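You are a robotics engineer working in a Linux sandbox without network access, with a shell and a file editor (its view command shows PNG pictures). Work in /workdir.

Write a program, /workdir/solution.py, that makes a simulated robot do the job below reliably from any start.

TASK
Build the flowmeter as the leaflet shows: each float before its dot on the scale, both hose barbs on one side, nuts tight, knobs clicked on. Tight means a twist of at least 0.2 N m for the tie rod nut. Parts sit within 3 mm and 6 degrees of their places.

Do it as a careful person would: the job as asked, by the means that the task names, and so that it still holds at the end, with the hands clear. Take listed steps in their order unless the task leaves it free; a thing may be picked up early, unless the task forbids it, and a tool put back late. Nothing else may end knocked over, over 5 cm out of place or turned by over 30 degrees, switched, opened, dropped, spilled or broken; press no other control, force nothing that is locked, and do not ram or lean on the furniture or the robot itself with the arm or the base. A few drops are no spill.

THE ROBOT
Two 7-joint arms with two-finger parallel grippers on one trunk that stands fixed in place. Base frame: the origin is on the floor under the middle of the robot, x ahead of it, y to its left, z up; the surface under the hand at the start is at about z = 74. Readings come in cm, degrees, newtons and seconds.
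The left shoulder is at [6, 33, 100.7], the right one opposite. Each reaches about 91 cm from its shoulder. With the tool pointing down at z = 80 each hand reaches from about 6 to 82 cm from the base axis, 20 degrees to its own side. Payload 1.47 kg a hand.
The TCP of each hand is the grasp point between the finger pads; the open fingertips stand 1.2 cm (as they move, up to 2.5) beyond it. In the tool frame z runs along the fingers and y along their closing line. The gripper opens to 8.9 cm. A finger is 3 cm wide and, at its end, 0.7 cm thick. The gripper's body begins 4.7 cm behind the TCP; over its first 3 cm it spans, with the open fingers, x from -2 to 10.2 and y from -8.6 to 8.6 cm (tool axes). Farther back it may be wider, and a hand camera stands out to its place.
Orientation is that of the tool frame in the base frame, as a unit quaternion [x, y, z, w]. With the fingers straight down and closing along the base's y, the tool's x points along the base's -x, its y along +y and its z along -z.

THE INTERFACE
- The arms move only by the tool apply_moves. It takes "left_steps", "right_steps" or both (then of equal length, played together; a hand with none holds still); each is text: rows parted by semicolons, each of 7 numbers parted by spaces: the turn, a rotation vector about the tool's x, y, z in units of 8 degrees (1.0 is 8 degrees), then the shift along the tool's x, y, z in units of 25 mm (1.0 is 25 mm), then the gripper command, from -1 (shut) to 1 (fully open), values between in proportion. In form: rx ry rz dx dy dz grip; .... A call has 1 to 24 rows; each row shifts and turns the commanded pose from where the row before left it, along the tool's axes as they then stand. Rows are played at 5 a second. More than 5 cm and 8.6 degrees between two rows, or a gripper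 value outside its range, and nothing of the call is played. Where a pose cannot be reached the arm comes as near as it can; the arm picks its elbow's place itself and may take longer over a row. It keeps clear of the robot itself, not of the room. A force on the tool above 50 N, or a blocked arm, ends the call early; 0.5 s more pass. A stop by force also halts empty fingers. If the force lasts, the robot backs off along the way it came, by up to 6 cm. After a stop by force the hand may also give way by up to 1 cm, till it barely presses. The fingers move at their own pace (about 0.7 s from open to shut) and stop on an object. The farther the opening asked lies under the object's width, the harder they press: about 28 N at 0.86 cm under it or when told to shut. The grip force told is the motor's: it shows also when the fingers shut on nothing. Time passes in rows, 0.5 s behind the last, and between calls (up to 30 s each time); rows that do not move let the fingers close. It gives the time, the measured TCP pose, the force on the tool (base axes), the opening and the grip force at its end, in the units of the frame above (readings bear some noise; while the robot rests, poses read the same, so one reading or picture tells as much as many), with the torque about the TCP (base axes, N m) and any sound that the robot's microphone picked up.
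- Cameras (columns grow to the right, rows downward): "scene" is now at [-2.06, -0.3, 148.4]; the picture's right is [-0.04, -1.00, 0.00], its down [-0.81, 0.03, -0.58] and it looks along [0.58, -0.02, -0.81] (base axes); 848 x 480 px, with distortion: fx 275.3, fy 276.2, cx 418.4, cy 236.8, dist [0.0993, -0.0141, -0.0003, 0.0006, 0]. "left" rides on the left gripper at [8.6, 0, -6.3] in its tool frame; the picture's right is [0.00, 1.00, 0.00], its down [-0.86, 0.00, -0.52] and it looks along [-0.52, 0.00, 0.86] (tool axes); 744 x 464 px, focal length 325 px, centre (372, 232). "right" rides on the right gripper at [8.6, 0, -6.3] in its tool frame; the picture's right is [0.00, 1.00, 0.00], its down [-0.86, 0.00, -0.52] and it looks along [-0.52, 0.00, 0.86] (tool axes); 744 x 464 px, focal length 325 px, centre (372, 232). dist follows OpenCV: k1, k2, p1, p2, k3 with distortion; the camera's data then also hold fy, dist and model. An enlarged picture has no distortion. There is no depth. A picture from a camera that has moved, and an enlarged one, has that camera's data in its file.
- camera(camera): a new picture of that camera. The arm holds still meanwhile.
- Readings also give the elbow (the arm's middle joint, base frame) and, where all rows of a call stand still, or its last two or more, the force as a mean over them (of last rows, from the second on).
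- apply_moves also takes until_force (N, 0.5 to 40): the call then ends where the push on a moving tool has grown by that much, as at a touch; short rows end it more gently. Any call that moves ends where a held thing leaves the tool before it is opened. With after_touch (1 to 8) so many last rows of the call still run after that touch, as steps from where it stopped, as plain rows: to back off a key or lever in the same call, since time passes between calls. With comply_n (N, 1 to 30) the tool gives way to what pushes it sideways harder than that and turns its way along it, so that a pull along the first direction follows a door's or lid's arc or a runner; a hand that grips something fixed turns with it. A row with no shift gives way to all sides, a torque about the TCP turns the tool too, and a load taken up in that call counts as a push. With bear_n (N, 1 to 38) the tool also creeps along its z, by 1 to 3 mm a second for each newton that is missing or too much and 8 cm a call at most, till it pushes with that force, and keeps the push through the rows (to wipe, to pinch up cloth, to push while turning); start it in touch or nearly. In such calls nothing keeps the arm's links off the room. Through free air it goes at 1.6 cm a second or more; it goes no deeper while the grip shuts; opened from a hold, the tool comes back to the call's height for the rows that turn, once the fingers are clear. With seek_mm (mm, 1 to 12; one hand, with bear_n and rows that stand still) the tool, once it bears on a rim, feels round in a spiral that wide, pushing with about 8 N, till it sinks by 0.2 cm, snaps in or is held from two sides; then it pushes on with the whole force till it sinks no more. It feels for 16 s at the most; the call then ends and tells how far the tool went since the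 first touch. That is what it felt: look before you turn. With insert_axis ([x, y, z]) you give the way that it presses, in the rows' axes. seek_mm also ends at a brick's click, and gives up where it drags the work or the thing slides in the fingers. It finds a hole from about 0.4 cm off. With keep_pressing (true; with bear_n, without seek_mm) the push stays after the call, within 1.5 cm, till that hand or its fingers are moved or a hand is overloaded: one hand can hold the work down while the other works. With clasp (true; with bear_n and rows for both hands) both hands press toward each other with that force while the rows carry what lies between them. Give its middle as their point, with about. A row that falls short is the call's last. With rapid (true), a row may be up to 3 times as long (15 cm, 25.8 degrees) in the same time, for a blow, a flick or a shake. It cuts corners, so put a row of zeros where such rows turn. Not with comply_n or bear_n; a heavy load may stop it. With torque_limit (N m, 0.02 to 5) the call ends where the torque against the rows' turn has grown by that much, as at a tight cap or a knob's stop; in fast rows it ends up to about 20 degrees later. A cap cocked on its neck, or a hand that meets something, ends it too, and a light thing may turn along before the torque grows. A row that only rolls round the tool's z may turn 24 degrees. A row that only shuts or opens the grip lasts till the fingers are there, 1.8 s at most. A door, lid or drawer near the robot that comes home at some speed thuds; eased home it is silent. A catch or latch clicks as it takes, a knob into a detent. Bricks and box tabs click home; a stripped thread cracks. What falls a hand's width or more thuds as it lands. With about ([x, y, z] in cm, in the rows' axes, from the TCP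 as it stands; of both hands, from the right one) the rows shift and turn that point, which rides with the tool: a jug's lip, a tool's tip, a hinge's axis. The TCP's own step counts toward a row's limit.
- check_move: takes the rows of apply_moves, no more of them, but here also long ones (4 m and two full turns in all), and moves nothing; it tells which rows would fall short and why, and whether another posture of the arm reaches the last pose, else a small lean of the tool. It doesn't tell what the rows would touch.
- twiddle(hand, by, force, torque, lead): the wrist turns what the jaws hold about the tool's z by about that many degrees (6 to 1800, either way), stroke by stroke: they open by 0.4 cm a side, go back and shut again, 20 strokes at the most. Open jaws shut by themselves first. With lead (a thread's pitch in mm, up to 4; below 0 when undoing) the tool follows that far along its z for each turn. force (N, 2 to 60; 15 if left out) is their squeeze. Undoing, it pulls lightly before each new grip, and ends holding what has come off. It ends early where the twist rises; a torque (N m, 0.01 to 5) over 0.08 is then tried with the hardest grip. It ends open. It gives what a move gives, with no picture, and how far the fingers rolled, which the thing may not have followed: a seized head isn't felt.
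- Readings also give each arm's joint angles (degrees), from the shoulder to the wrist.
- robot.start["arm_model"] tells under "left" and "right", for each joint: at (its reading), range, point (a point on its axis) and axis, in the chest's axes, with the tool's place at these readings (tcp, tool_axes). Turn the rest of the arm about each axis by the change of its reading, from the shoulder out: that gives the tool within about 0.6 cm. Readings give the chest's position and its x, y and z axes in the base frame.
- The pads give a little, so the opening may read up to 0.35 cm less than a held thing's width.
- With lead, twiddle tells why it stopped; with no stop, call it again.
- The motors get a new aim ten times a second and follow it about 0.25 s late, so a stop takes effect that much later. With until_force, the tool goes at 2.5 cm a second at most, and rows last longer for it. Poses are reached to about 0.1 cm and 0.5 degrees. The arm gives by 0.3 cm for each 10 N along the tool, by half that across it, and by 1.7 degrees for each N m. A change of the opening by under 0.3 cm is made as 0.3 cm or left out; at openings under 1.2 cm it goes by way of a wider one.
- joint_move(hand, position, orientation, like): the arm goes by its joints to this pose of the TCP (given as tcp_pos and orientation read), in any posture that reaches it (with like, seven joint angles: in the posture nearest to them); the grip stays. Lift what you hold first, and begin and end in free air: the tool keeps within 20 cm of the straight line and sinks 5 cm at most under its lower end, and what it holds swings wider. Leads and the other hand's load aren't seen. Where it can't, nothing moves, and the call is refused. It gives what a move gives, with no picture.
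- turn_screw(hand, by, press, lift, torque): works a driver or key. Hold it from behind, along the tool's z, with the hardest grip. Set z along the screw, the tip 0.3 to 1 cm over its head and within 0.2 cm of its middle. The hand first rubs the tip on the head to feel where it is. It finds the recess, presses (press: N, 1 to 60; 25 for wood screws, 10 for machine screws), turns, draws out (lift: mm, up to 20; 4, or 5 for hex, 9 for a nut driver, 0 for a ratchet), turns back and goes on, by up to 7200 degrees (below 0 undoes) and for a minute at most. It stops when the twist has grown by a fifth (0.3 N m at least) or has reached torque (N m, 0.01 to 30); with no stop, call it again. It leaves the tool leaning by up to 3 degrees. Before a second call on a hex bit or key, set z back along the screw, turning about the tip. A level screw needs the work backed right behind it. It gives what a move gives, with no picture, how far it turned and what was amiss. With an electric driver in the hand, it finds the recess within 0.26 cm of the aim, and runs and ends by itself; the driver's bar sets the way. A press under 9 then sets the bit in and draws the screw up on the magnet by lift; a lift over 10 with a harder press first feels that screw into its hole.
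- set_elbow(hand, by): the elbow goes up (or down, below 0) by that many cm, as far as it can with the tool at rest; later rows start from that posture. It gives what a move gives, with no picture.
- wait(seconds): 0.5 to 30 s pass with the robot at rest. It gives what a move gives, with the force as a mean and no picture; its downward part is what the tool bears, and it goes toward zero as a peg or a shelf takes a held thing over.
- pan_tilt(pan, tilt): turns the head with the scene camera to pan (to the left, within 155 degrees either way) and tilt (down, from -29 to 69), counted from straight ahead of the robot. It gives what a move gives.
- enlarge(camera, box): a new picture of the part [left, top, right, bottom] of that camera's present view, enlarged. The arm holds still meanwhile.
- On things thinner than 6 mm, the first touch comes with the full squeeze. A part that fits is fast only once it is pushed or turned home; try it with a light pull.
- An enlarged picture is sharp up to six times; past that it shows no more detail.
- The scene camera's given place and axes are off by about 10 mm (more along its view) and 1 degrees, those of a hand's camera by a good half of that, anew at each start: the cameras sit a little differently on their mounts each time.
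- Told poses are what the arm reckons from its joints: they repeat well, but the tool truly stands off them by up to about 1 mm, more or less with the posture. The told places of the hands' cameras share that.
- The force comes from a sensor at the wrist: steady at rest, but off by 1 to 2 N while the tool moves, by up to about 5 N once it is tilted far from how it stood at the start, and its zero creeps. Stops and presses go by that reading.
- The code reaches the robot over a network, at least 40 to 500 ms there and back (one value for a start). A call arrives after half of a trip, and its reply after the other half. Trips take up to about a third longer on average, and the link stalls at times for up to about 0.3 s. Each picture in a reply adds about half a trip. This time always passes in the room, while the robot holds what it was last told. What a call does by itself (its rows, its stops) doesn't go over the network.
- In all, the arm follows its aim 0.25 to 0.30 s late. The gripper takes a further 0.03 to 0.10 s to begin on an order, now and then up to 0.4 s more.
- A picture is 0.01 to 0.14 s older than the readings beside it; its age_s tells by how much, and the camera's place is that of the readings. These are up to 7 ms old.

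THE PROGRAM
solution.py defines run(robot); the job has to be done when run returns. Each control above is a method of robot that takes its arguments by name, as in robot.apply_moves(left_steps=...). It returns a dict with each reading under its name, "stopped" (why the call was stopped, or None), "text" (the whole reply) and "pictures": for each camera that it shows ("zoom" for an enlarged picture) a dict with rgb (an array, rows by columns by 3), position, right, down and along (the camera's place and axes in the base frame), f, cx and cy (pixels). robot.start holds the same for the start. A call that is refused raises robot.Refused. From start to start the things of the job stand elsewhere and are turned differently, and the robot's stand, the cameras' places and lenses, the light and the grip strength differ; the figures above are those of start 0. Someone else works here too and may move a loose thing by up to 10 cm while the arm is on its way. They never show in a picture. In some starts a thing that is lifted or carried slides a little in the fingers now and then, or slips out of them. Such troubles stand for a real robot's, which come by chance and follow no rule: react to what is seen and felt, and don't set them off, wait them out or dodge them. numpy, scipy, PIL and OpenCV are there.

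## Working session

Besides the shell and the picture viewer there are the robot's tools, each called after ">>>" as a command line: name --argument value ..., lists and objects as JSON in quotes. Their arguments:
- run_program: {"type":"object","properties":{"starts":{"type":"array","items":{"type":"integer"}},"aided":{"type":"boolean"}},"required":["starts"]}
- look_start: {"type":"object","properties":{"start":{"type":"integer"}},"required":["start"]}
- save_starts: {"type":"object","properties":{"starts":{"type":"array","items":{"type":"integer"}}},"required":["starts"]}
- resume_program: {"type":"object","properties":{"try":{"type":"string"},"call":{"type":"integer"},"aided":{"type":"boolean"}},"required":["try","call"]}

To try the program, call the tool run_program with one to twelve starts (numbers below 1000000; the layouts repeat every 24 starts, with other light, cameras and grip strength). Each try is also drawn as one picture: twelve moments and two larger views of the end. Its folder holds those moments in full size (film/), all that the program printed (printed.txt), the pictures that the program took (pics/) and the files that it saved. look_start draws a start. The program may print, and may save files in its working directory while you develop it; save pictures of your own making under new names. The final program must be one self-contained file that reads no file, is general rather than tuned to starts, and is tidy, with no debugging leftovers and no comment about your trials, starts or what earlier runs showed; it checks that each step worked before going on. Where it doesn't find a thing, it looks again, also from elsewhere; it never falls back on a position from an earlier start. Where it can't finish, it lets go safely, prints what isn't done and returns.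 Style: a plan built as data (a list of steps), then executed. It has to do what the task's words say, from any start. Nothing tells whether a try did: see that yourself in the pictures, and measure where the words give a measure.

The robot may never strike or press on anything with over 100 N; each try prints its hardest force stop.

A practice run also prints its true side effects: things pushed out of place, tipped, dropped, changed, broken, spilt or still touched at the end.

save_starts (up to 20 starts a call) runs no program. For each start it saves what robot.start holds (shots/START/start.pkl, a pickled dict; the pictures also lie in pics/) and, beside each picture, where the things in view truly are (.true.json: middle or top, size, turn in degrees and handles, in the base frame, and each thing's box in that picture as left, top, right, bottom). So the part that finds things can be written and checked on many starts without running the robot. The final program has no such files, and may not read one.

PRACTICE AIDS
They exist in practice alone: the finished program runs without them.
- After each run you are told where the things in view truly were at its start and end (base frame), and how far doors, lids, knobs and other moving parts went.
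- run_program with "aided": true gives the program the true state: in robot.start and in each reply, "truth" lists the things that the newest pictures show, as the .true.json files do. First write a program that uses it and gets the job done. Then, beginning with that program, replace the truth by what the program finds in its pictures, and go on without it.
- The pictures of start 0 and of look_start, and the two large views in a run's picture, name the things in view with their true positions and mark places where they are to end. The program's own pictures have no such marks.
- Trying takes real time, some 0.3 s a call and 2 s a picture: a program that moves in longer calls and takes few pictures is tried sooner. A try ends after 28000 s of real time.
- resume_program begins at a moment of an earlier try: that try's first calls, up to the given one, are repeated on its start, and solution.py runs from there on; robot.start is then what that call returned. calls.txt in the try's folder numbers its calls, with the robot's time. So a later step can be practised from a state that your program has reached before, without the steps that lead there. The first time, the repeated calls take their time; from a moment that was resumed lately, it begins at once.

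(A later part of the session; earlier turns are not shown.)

View /workdir/runs/003_start0/film.png

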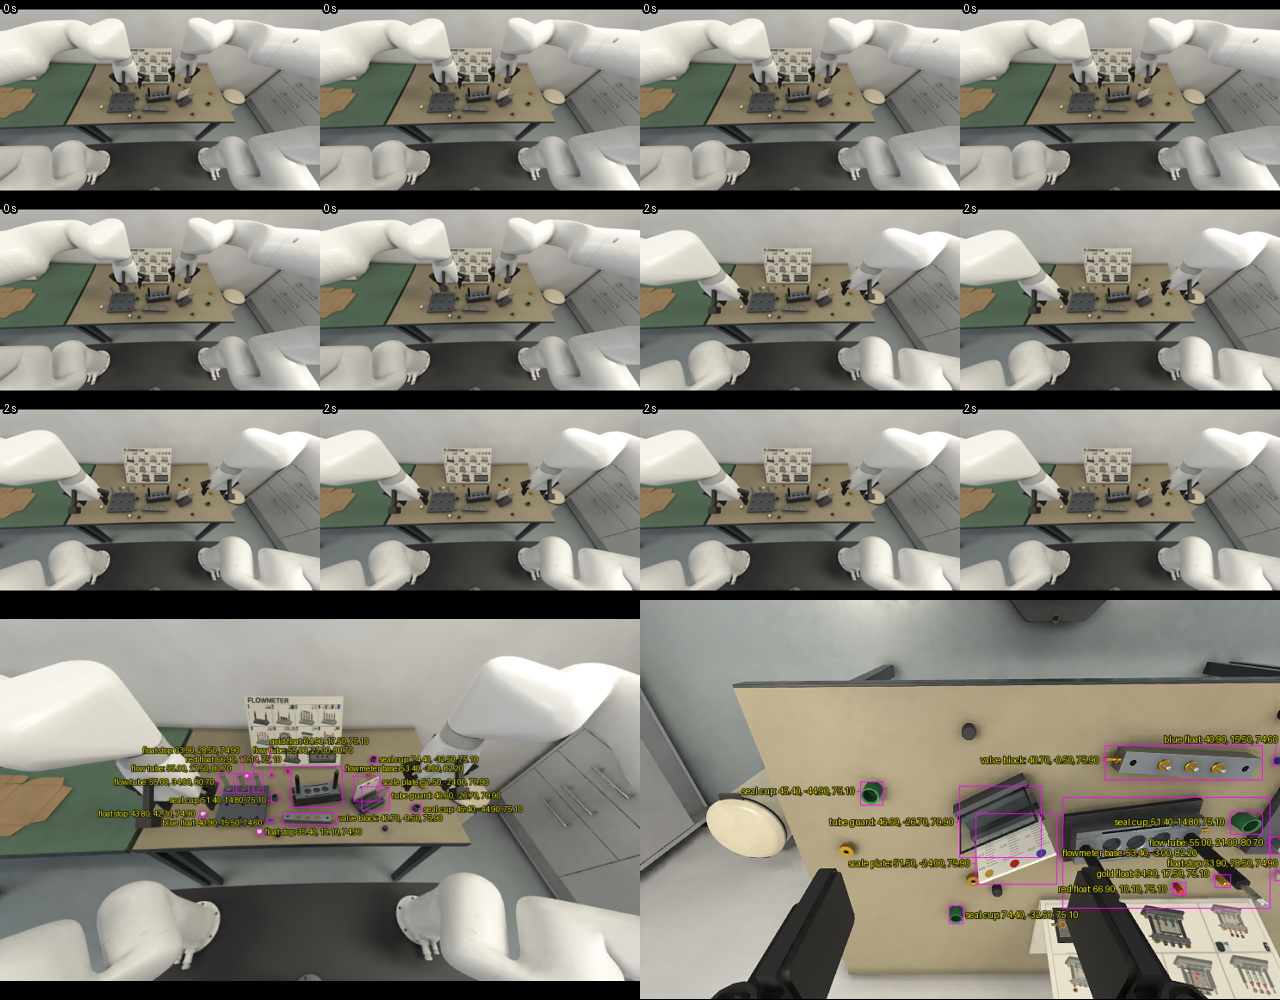

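View /workdir/runs/003_start0/pics/003_zoom.png

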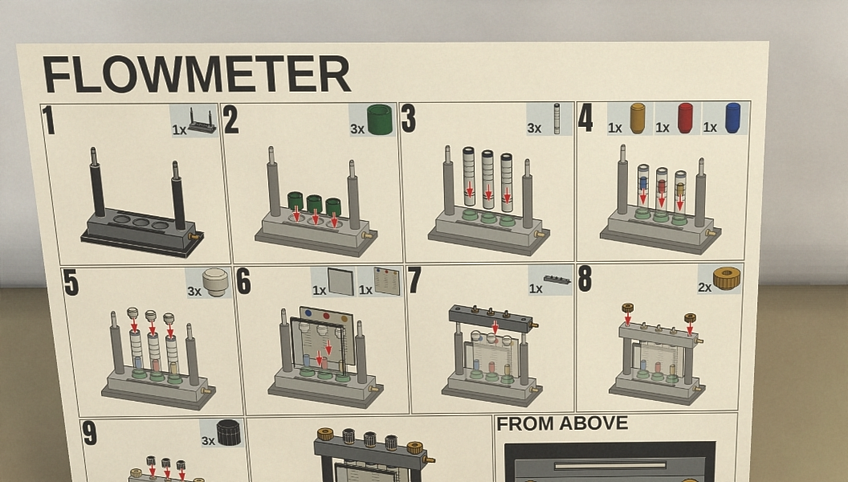

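View /workdir/runs/003_start0/pics/005_zoom.png

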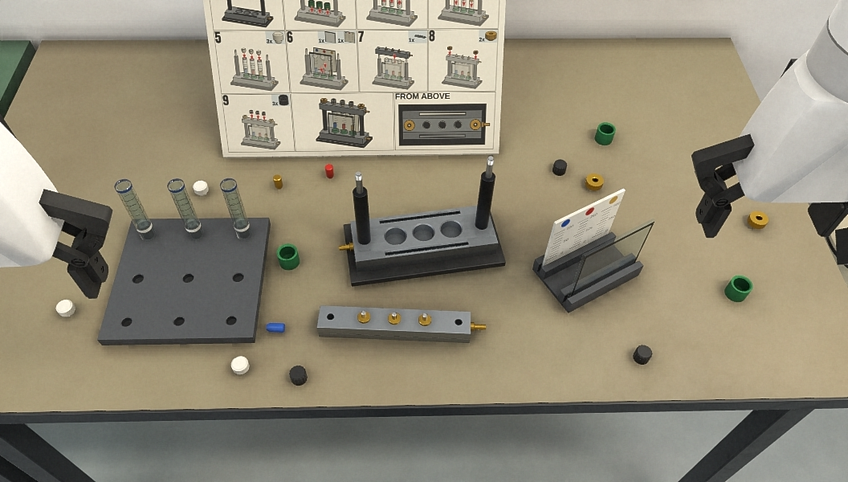

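```bash
cd /workdir; cat > solution.py <<'E'
import numpy as np
from PIL import Image
def run(robot):
    r=robot.apply_moves(left_steps=';'.join(['0 0 0 1 1.5 0 1']*4),right_steps=';'.join(['0 0 0 1 -1.5 0 1']*4))
    r=robot.enlarge(camera='scene',box=[325,95,465,210])
    r=robot.enlarge(camera='scene',box=[240,160,600,310])
E
python3 - <<'E'
import json,glob
for s in range(24):
    seen={}
    for c in ['scene','left','right']:
        for t in json.load(open(f'shots/{s}/pics/000_{c}.true.json'))['things']:
            seen[(t['name'],tuple(t['centre']))]=t
    print('--',s)
    print('; '.join(f"{k[0]} {k[1]} y{t['yaw']:.0f}"+(f" T{t['tilt']}" if t['tilt'] else '') for k,t in sorted(seen.items())))
E
```

```text
-- 0
blue float (40.9, 15.5, 74.6) y176 T90; float stop (35.4, 19.1, 74.9) y-151; float stop (43.8, 42.3, 74.9) y173; float stop (63.9, 28.5, 74.9) y-160; flow tube (55.0, 21.0, 80.7) y-90; flow tube (55.0, 27.5, 80.7) y-90; flow tube (55.0, 34.0, 80.7) y-90; flowmeter base (53.4, -3.0, 82.2) y98; gold float (64.9, 17.5, 75.1) y0; red float (66.9, 10.1, 75.1) y125; scale plate (51.5, -24.0, 79.9) y-61; seal cup (45.4, -44.9, 75.1) y-74; seal cup (51.4, 14.8, 75.1) y8; seal cup (74.4, -32.5, 75.1) y-170; tube guard (46.6, -26.7, 79.9) y-61; valve block (40.7, -0.5, 75.9) y-94
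-- 1
blue float (30.7, 5.2, 75.1) y44; float stop (31.0, -6.8, 74.9) y-148; float stop (54.3, 38.5, 74.9) y-81; float stop (63.7, 34.7, 74.9) y-66; flow tube (47.7, 30.5, 80.7) y-88; flow tube (48.0, 24.0, 80.7) y-88; flow tube (48.2, 17.5, 80.7) y-88; flowmeter base (52.0, -4.1, 82.2) y120; gold float (41.2, 12.0, 75.1) y167; red float (63.6, 11.3, 75.1) y13; scale plate (52.0, -26.7, 79.9) y-78; seal cup (29.8, -0.3, 75.1) y110; seal cup (33.5, -19.3, 75.1) y-90; seal cup (43.8, -49.6, 75.1) y-35; tube guard (46.5, -27.9, 79.9) y-78; valve block (37.4, -2.5, 75.9) y83
-- 2
blue float (33.8, 34.4, 75.1) y-45; float stop (59.9, 23.8, 74.9) y179; float stop (61.6, 18.9, 74.9) y-86; float stop (63.1, 11.6, 74.9) y56; flow tube (54.0, 30.9, 80.7) y-91; flow tube (54.2, 37.4, 80.7) y-91; flow tube (54.4, 43.9, 80.7) y-91; flowmeter base (61.3, 1.3, 82.2) y-4; gold float (50.1, 23.7, 75.1) y149; red float (61.0, 49.2, 75.1) y-52; scale plate (64.8, -17.5, 79.9) y-92; seal cup (39.0, -8.2, 75.1) y172; seal cup (51.0, 10.7, 75.1) y-175; seal cup (70.6, -13.4, 75.1) y-168; tube guard (59.2, -17.3, 79.9) y-92; valve block (37.3, 14.4, 75.9) y-96
-- 3
blue float (36.0, 12.1, 75.1) y35; float stop (30.8, 14.5, 74.9) y-33; float stop (40.8, 3.0, 74.9) y118; float stop (44.7, 7.6, 74.9) y-24; flow tube (49.9, 38.9, 80.7) y-81; flow tube (50.9, 32.4, 80.7) y-81; flow tube (51.9, 26.0, 80.7) y-81; flowmeter base (53.6, 1.3, 82.2) y-90; gold float (31.0, 10.4, 75.1) y-89; red float (25.3, 17.9, 75.1) y-150; scale plate (55.8, -21.2, 79.9) y-84; seal cup (25.0, 11.7, 75.1) y-153; seal cup (40.4, -36.7, 75.1) y-82; seal cup (73.9, -17.9, 75.1) y-105; tube guard (50.2, -21.8, 79.9) y-84; valve block (35.3, -5.1, 75.9) y-178
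-- 4
blue float (52.7, 16.1, 75.1) y87; float stop (59.1, 52.6, 74.9) y-125; float stop (74.7, 24.1, 74.9) y-64; float stop (83.6, 22.0, 74.9) y-168; flow tube (61.8, 26.6, 80.7) y-91; flow tube (61.9, 33.1, 80.7) y-91; flow tube (62.1, 39.6, 80.7) y-91; flowmeter base (67.8, 7.9, 82.2) y-119; gold float (46.3, 19.9, 75.1) y138; red float (53.0, 21.5, 75.1) y-157; scale plate (69.8, -14.1, 79.9) y-56; seal cup (47.1, -32.5, 75.1) y153; seal cup (72.5, -39.4, 75.1) y87; seal cup (79.0, -22.9, 75.1) y155; tube guard (65.2, -17.2, 79.9) y-56; valve block (48.0, 5.2, 75.9) y-88
-- 5
blue float (27.9, 26.7, 75.1) y4; float stop (38.3, 27.2, 74.9) y45; float stop (63.3, 12.8, 74.9) y-37; float stop (64.4, 25.4, 74.9) y-117; flow tube (52.7, 51.1, 80.7) y-87; flow tube (53.0, 44.6, 80.7) y-87; flow tube (53.3, 38.1, 80.7) y-87; flowmeter base (48.6, 13.4, 82.2) y-97; gold float (33.4, 44.1, 75.1) y-159; red float (38.3, 22.0, 75.1) y-111; scale plate (52.3, -11.0, 79.9) y-113; seal cup (29.3, -11.0, 75.1) y-51; seal cup (61.7, -9.6, 75.1) y-83; seal cup (62.5, 3.3, 75.1) y151; tube guard (47.2, -8.8, 79.9) y-113; valve block (31.2, 13.2, 75.9) y-92
-- 6
blue float (24.1, 24.3, 75.1) y-139; float stop (30.6, -0.3, 74.9) y-135; float stop (59.3, 7.6, 74.9) y92; float stop (61.0, 31.2, 74.9) y-32; flow tube (45.3, 9.5, 80.7) y-90; flow tube (45.3, 16.0, 80.7) y-90; flow tube (45.3, 22.5, 80.7) y-90; flowmeter base (50.9, -9.1, 82.2) y113; gold float (56.9, 16.0, 75.1) y88; red float (23.1, 7.2, 75.1) y45; scale plate (54.6, -29.8, 79.9) y-82; seal cup (28.5, -36.6, 75.1) y168; seal cup (47.6, -40.5, 75.1) y-94; seal cup (54.3, -41.9, 75.1) y-13; tube guard (49.0, -30.5, 79.9) y-82; valve block (26.9, -18.5, 75.9) y-83
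-- 7
blue float (71.6, 36.0, 75.1) y-44; float stop (41.5, 24.4, 74.9) y57; float stop (44.3, 37.3, 74.9) y-51; float stop (76.4, 17.4, 74.9) y-89; flow tube (62.4, 15.4, 80.7) y-95; flow tube (62.9, 21.9, 80.7) y-95; flow tube (63.5, 28.3, 80.7) y-95; flowmeter base (70.1, 2.5, 82.2) y-169; gold float (72.5, 29.6, 75.1) y155; red float (70.0, 39.2, 75.1) y106; scale plate (68.7, -26.9, 79.9) y-93; seal cup (54.9, -6.3, 75.1) y178; seal cup (73.8, -14.0, 75.1) y-45; seal cup (83.7, -31.4, 75.1) y0; tube guard (63.1, -26.7, 79.9) y-93; valve block (46.8, -6.4, 75.9) y-72
-- 8
blue float (50.7, 11.4, 75.1) y-6; float stop (56.7, -17.5, 74.9) y-30; float stop (67.6, 13.9, 74.9) y-93; float stop (69.2, 22.6, 74.9) y137; flow tube (59.7, 31.4, 80.7) y-87; flow tube (60.1, 24.9, 80.7) y-87; flow tube (60.5, 18.4, 80.7) y-87; flowmeter base (61.9, -0.9, 82.2) y-94; gold float (38.4, 2.4, 75.1) y-110; red float (38.4, -5.3, 75.1) y109; scale plate (69.6, -32.4, 79.9) y-85; seal cup (41.9, -36.9, 75.1) y151; seal cup (50.2, -32.0, 75.1) y96; seal cup (73.4, -3.3, 75.1) y54; tube guard (64.0, -32.9, 79.9) y-85; valve block (43.3, -2.2, 75.9) y-95
-- 9
blue float (71.0, 2.9, 75.1) y-59; float stop (53.9, 32.8, 74.9) y155; float stop (63.7, 32.9, 74.9) y-88; float stop (76.2, -4.2, 74.9) y-76; flow tube (65.0, 11.0, 80.7) y-90; flow tube (65.0, 17.5, 80.7) y-90; flow tube (65.0, 24.0, 80.7) y-90; flowmeter base (63.7, -11.9, 82.2) y89; gold float (61.7, 5.6, 75.1) y-125; red float (43.6, 14.4, 75.1) y14; scale plate (75.0, -32.7, 79.9) y-70; seal cup (51.1, -6.6, 75.1) y-157; seal cup (57.6, -48.5, 75.1) y164; seal cup (58.3, -34.1, 75.1) y65; tube guard (69.8, -34.6, 79.9) y-70; valve block (44.9, -16.1, 75.9) y-95
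-- 10
blue float (75.1, 22.7, 75.1) y127; float stop (45.7, 10.1, 74.9) y118; float stop (59.6, 28.9, 74.9) y149; float stop (81.9, 22.1, 74.9) y149; flow tube (65.9, 3.9, 80.7) y-91; flow tube (66.0, 10.4, 80.7) y-91; flow tube (66.1, 16.9, 80.7) y-91; flowmeter base (57.3, -13.0, 82.2) y138; gold float (52.0, 22.7, 75.1) y-15; red float (47.5, 32.9, 75.1) y-82; scale plate (64.8, -33.2, 79.9) y-87; seal cup (47.8, -56.7, 75.1) y74; seal cup (53.5, -46.0, 75.1) y66; seal cup (73.2, -11.0, 75.1) y2; tube guard (59.2, -33.6, 79.9) y-87; valve block (73.0, 4.3, 75.9) y-89
-- 11
blue float (44.8, 19.9, 75.1) y-108; float stop (68.3, 45.8, 74.9) y-62; float stop (72.3, 34.9, 74.9) y19; float stop (72.7, 6.2, 74.9) y109; flow tube (63.0, 30.6, 80.7) y-91; flow tube (63.1, 37.1, 80.7) y-91; flow tube (63.2, 43.6, 80.7) y-91; flowmeter base (62.3, 14.0, 82.2) y88; gold float (62.0, 56.2, 75.1) y172; red float (73.0, 21.7, 75.1) y97; scale plate (64.3, -18.8, 79.9) y-77; seal cup (43.6, -19.1, 75.1) y-60; seal cup (49.7, -25.1, 75.1) y138; seal cup (79.9, -18.6, 75.1) y-76; tube guard (58.8, -20.0, 79.9) y-77; valve block (48.8, 4.5, 75.9) y120
-- 12
blue float (72.7, 27.6, 75.1) y-143; float stop (42.2, 20.4, 74.9) y-129; float stop (45.3, 47.5, 74.9) y133; float stop (55.2, 18.2, 74.9) y115; flow tube (65.0, 26.0, 80.7) y-90; flow tube (65.0, 32.5, 80.7) y-90; flow tube (65.0, 39.0, 80.7) y-90; flowmeter base (64.2, 9.5, 82.2) y84; gold float (43.8, 11.8, 75.1) y-68; red float (61.8, -7.1, 75.1) y-38; scale plate (73.0, -24.1, 79.9) y-59; seal cup (46.0, -32.5, 75.1) y-112; seal cup (51.6, -10.5, 75.1) y79; seal cup (63.9, -14.9, 75.1) y49; tube guard (68.2, -27.1, 79.9) y-59; valve block (50.7, 3.6, 75.9) y-80
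-- 13
blue float (67.0, 8.6, 75.1) y-75; float stop (40.1, 37.2, 74.9) y133; float stop (68.7, 32.6, 74.9) y92; float stop (72.4, 7.8, 74.9) y-120; flow tube (54.1, 16.7, 80.7) y-95; flow tube (54.7, 23.2, 80.7) y-95; flow tube (55.2, 29.7, 80.7) y-95; flowmeter base (58.6, -5.0, 82.2) y-161; gold float (69.6, 22.7, 75.1) y116; red float (34.2, 29.1, 75.1) y60; scale plate (68.3, -27.8, 79.9) y-120; seal cup (34.8, -31.0, 75.1) y84; seal cup (48.3, -19.5, 75.1) y-168; seal cup (56.2, -44.6, 75.1) y-54; tube guard (63.5, -24.9, 79.9) y-120; valve block (36.1, 0.5, 75.9) y88
-- 14
blue float (49.3, -11.2, 75.1) y-18; float stop (43.6, 22.6, 74.9) y-68; float stop (69.6, -14.2, 74.9) y-114; float stop (76.6, 17.2, 74.9) y-93; flow tube (66.9, 11.0, 80.7) y-90; flow tube (66.9, 17.5, 80.7) y-90; flow tube (66.9, 24.0, 80.7) y-90; flowmeter base (69.1, -4.3, 82.2) y-10; gold float (53.6, 31.1, 75.1) y-158; red float (54.1, 35.6, 75.1) y1; scale plate (78.0, -23.2, 79.9) y-67; seal cup (60.6, -35.8, 75.1) y-80; seal cup (63.5, -52.0, 75.1) y88; seal cup (78.6, -35.0, 75.1) y77; tube guard (72.9, -25.4, 79.9) y-67; valve block (46.1, 7.2, 75.9) y98
-- 15
blue float (26.1, 28.7, 75.1) y9; float stop (24.2, 10.0, 74.9) y-22; float stop (53.5, 33.0, 74.9) y-86; float stop (59.7, 18.6, 74.9) y-34; flow tube (45.0, 11.0, 80.7) y-90; flow tube (45.0, 17.5, 80.7) y-90; flow tube (45.0, 24.0, 80.7) y-90; flowmeter base (35.4, -3.1, 82.2) y166; gold float (59.2, 24.0, 75.1) y4; red float (54.7, 9.0, 75.1) y-136; scale plate (53.7, -40.0, 79.9) y-120; seal cup (24.2, -45.6, 75.1) y-123; seal cup (29.8, -33.6, 75.1) y-131; seal cup (47.5, -14.9, 75.1) y-89; tube guard (48.9, -37.1, 79.9) y-120; valve block (56.3, -11.5, 75.9) y-106
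-- 16
blue float (35.6, -35.3, 75.1) y-148; float stop (55.5, -60.0, 74.9) y-71; float stop (63.3, -6.2, 74.9) y167; float stop (65.1, -46.8, 74.9) y-154; flow tube (71.7, -27.8, 80.7) y-135; flow tube (76.3, -23.2, 80.7) y-135; flow tube (80.9, -18.6, 80.7) y-135; flowmeter base (49.7, -42.0, 82.2) y-127; gold float (49.2, -22.9, 75.1) y60; red float (69.7, -41.3, 75.1) y53; scale plate (34.8, -60.5, 79.9) y-115; seal cup (14.5, -62.6, 75.1) y47; seal cup (30.1, -79.0, 75.1) y90; seal cup (51.4, -57.0, 75.1) y-29; tube guard (29.7, -58.1, 79.9) y-115; valve block (43.2, -34.4, 75.9) y-135
-- 17
blue float (42.3, 5.6, 75.1) y-96; float stop (27.8, 33.5, 74.9) y137 T180; float stop (56.8, 32.3, 74.9) y-76; float stop (59.6, -3.0, 74.9) y68; flow tube (46.3, 12.4, 80.7) y-92; flow tube (46.6, 18.9, 80.7) y-92; flow tube (46.8, 25.4, 80.7) y-92; flowmeter base (46.6, -7.8, 82.2) y-90; gold float (34.7, 41.0, 75.1) y11; red float (37.4, 6.9, 75.1) y-88; scale plate (61.7, -26.0, 79.9) y-100; seal cup (34.3, -30.9, 75.1) y90; seal cup (46.1, -24.3, 75.1) y-43; seal cup (61.2, -14.4, 75.1) y-47; tube guard (56.2, -25.1, 79.9) y-100; valve block (34.7, -12.4, 75.9) y95
-- 18
blue float (85.1, 34.4, 75.1) y-124; float stop (63.6, 12.2, 74.9) y-4; float stop (64.4, 17.9, 74.9) y-109; float stop (71.4, 6.4, 74.9) y63; flow tube (70.0, 26.0, 80.7) y-90; flow tube (70.0, 32.5, 80.7) y-90; flow tube (70.0, 39.0, 80.7) y-90; flowmeter base (61.6, -4.8, 82.2) y79; gold float (59.8, 11.4, 75.1) y-175; red float (50.6, 24.5, 75.1) y158; scale plate (77.9, -21.3, 79.9) y-98; seal cup (55.3, 12.5, 75.1) y12; seal cup (63.0, -40.0, 75.1) y105; seal cup (66.1, -28.0, 75.1) y2; tube guard (72.4, -20.5, 79.9) y-98; valve block (79.2, 18.3, 75.9) y105
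-- 19
blue float (42.3, 36.0, 75.1) y180; float stop (63.4, 1.4, 74.9) y-116; float stop (64.9, 16.7, 74.9) y31; float stop (65.2, 30.9, 74.9) y-131; flow tube (50.0, 16.0, 80.7) y-90; flow tube (50.0, 22.5, 80.7) y-90; flow tube (50.0, 29.0, 80.7) y-90; flowmeter base (48.5, -4.5, 82.2) y-88; gold float (42.9, 39.3, 75.1) y-103; red float (56.8, -1.3, 75.1) y-37; scale plate (63.4, -30.5, 79.9) y-80; seal cup (29.3, -21.8, 75.1) y169; seal cup (39.5, -41.8, 75.1) y175; seal cup (58.8, -6.9, 75.1) y104; tube guard (57.9, -31.4, 79.9) y-80; valve block (38.2, -0.4, 75.9) y97
-- 20
blue float (58.1, 3.0, 75.1) y20; float stop (27.6, -19.3, 74.9) y-20; float stop (36.3, 26.3, 74.9) y-31; float stop (59.6, 26.9, 74.9) y66; flow tube (51.1, 4.8, 80.7) y-92; flow tube (51.4, 11.3, 80.7) y-92; flow tube (51.6, 17.8, 80.7) y-92; flowmeter base (52.2, -11.6, 82.2) y-89; gold float (29.4, 6.1, 75.1) y-31; red float (60.9, -3.8, 75.1) y41; scale plate (57.3, -43.4, 79.9) y-90; seal cup (33.7, -39.5, 75.1) y127; seal cup (61.3, -20.6, 75.1) y-161; tie rod nut (40.8, -41.4, 74.7) y-154; tube guard (51.7, -43.4, 79.9) y-90; valve block (41.4, -23.6, 75.9) y-79
-- 21
blue float (57.1, 35.1, 75.1) y32; float stop (54.6, 18.1, 74.9) y157; float stop (57.2, -13.1, 74.9) y-146; float stop (65.6, 34.7, 74.9) y-22; flow tube (74.1, 15.6, 80.7) y-90; flow tube (74.1, 22.1, 80.7) y-90; flow tube (74.1, 28.6, 80.7) y-90; flowmeter base (80.3, -5.9, 82.2) y-79; gold float (80.7, 29.3, 75.1) y42; red float (76.3, 36.5, 75.1) y-126; scale plate (79.5, -29.7, 79.9) y-98; seal cup (57.6, -21.0, 75.1) y-138; seal cup (59.1, -7.7, 75.1) y125; seal cup (68.2, -44.7, 75.1) y35; tube guard (74.0, -28.9, 79.9) y-98; valve block (60.8, 4.6, 75.9) y23
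-- 22
blue float (54.4, 35.6, 75.1) y43; float stop (78.0, 23.6, 74.9) y-67; float stop (79.9, 10.0, 74.9) y-84; float stop (81.4, 17.3, 74.9) y175; flow tube (64.2, 23.2, 80.7) y-88; flow tube (64.4, 16.7, 80.7) y-88; flow tube (64.6, 10.2, 80.7) y-88; flowmeter base (67.8, -4.4, 82.2) y-28; gold float (47.4, 29.5, 75.1) y-155; red float (75.9, 17.6, 75.1) y-1; scale plate (74.6, -40.0, 79.9) y-108; seal cup (52.6, -31.5, 75.1) y47; seal cup (63.3, -18.6, 75.1) y-113; seal cup (70.7, -50.8, 75.1) y-123; tube guard (69.3, -38.3, 79.9) y-108; valve block (43.9, -5.6, 75.9) y-95
-- 23
blue float (65.6, 23.0, 75.1) y-112; float stop (29.9, 23.7, 74.9) y40; float stop (43.8, 2.0, 74.9) y35; float stop (60.8, 22.1, 74.9) y42; flow tube (50.0, 16.0, 80.7) y-90; flow tube (50.0, 22.5, 80.7) y-90; flow tube (50.0, 29.0, 80.7) y-90; flowmeter base (53.5, -17.0, 82.2) y-1; gold float (29.6, 28.4, 75.1) y-156; red float (36.5, 34.9, 75.1) y-30; scale plate (53.2, -30.4, 79.9) y-70; seal cup (35.5, -15.4, 75.1) y70; seal cup (41.7, -51.4, 75.1) y84; seal cup (61.2, 1.8, 75.1) y176; tube guard (47.9, -32.4, 79.9) y-70; valve block (55.1, -5.2, 75.9) y179
```

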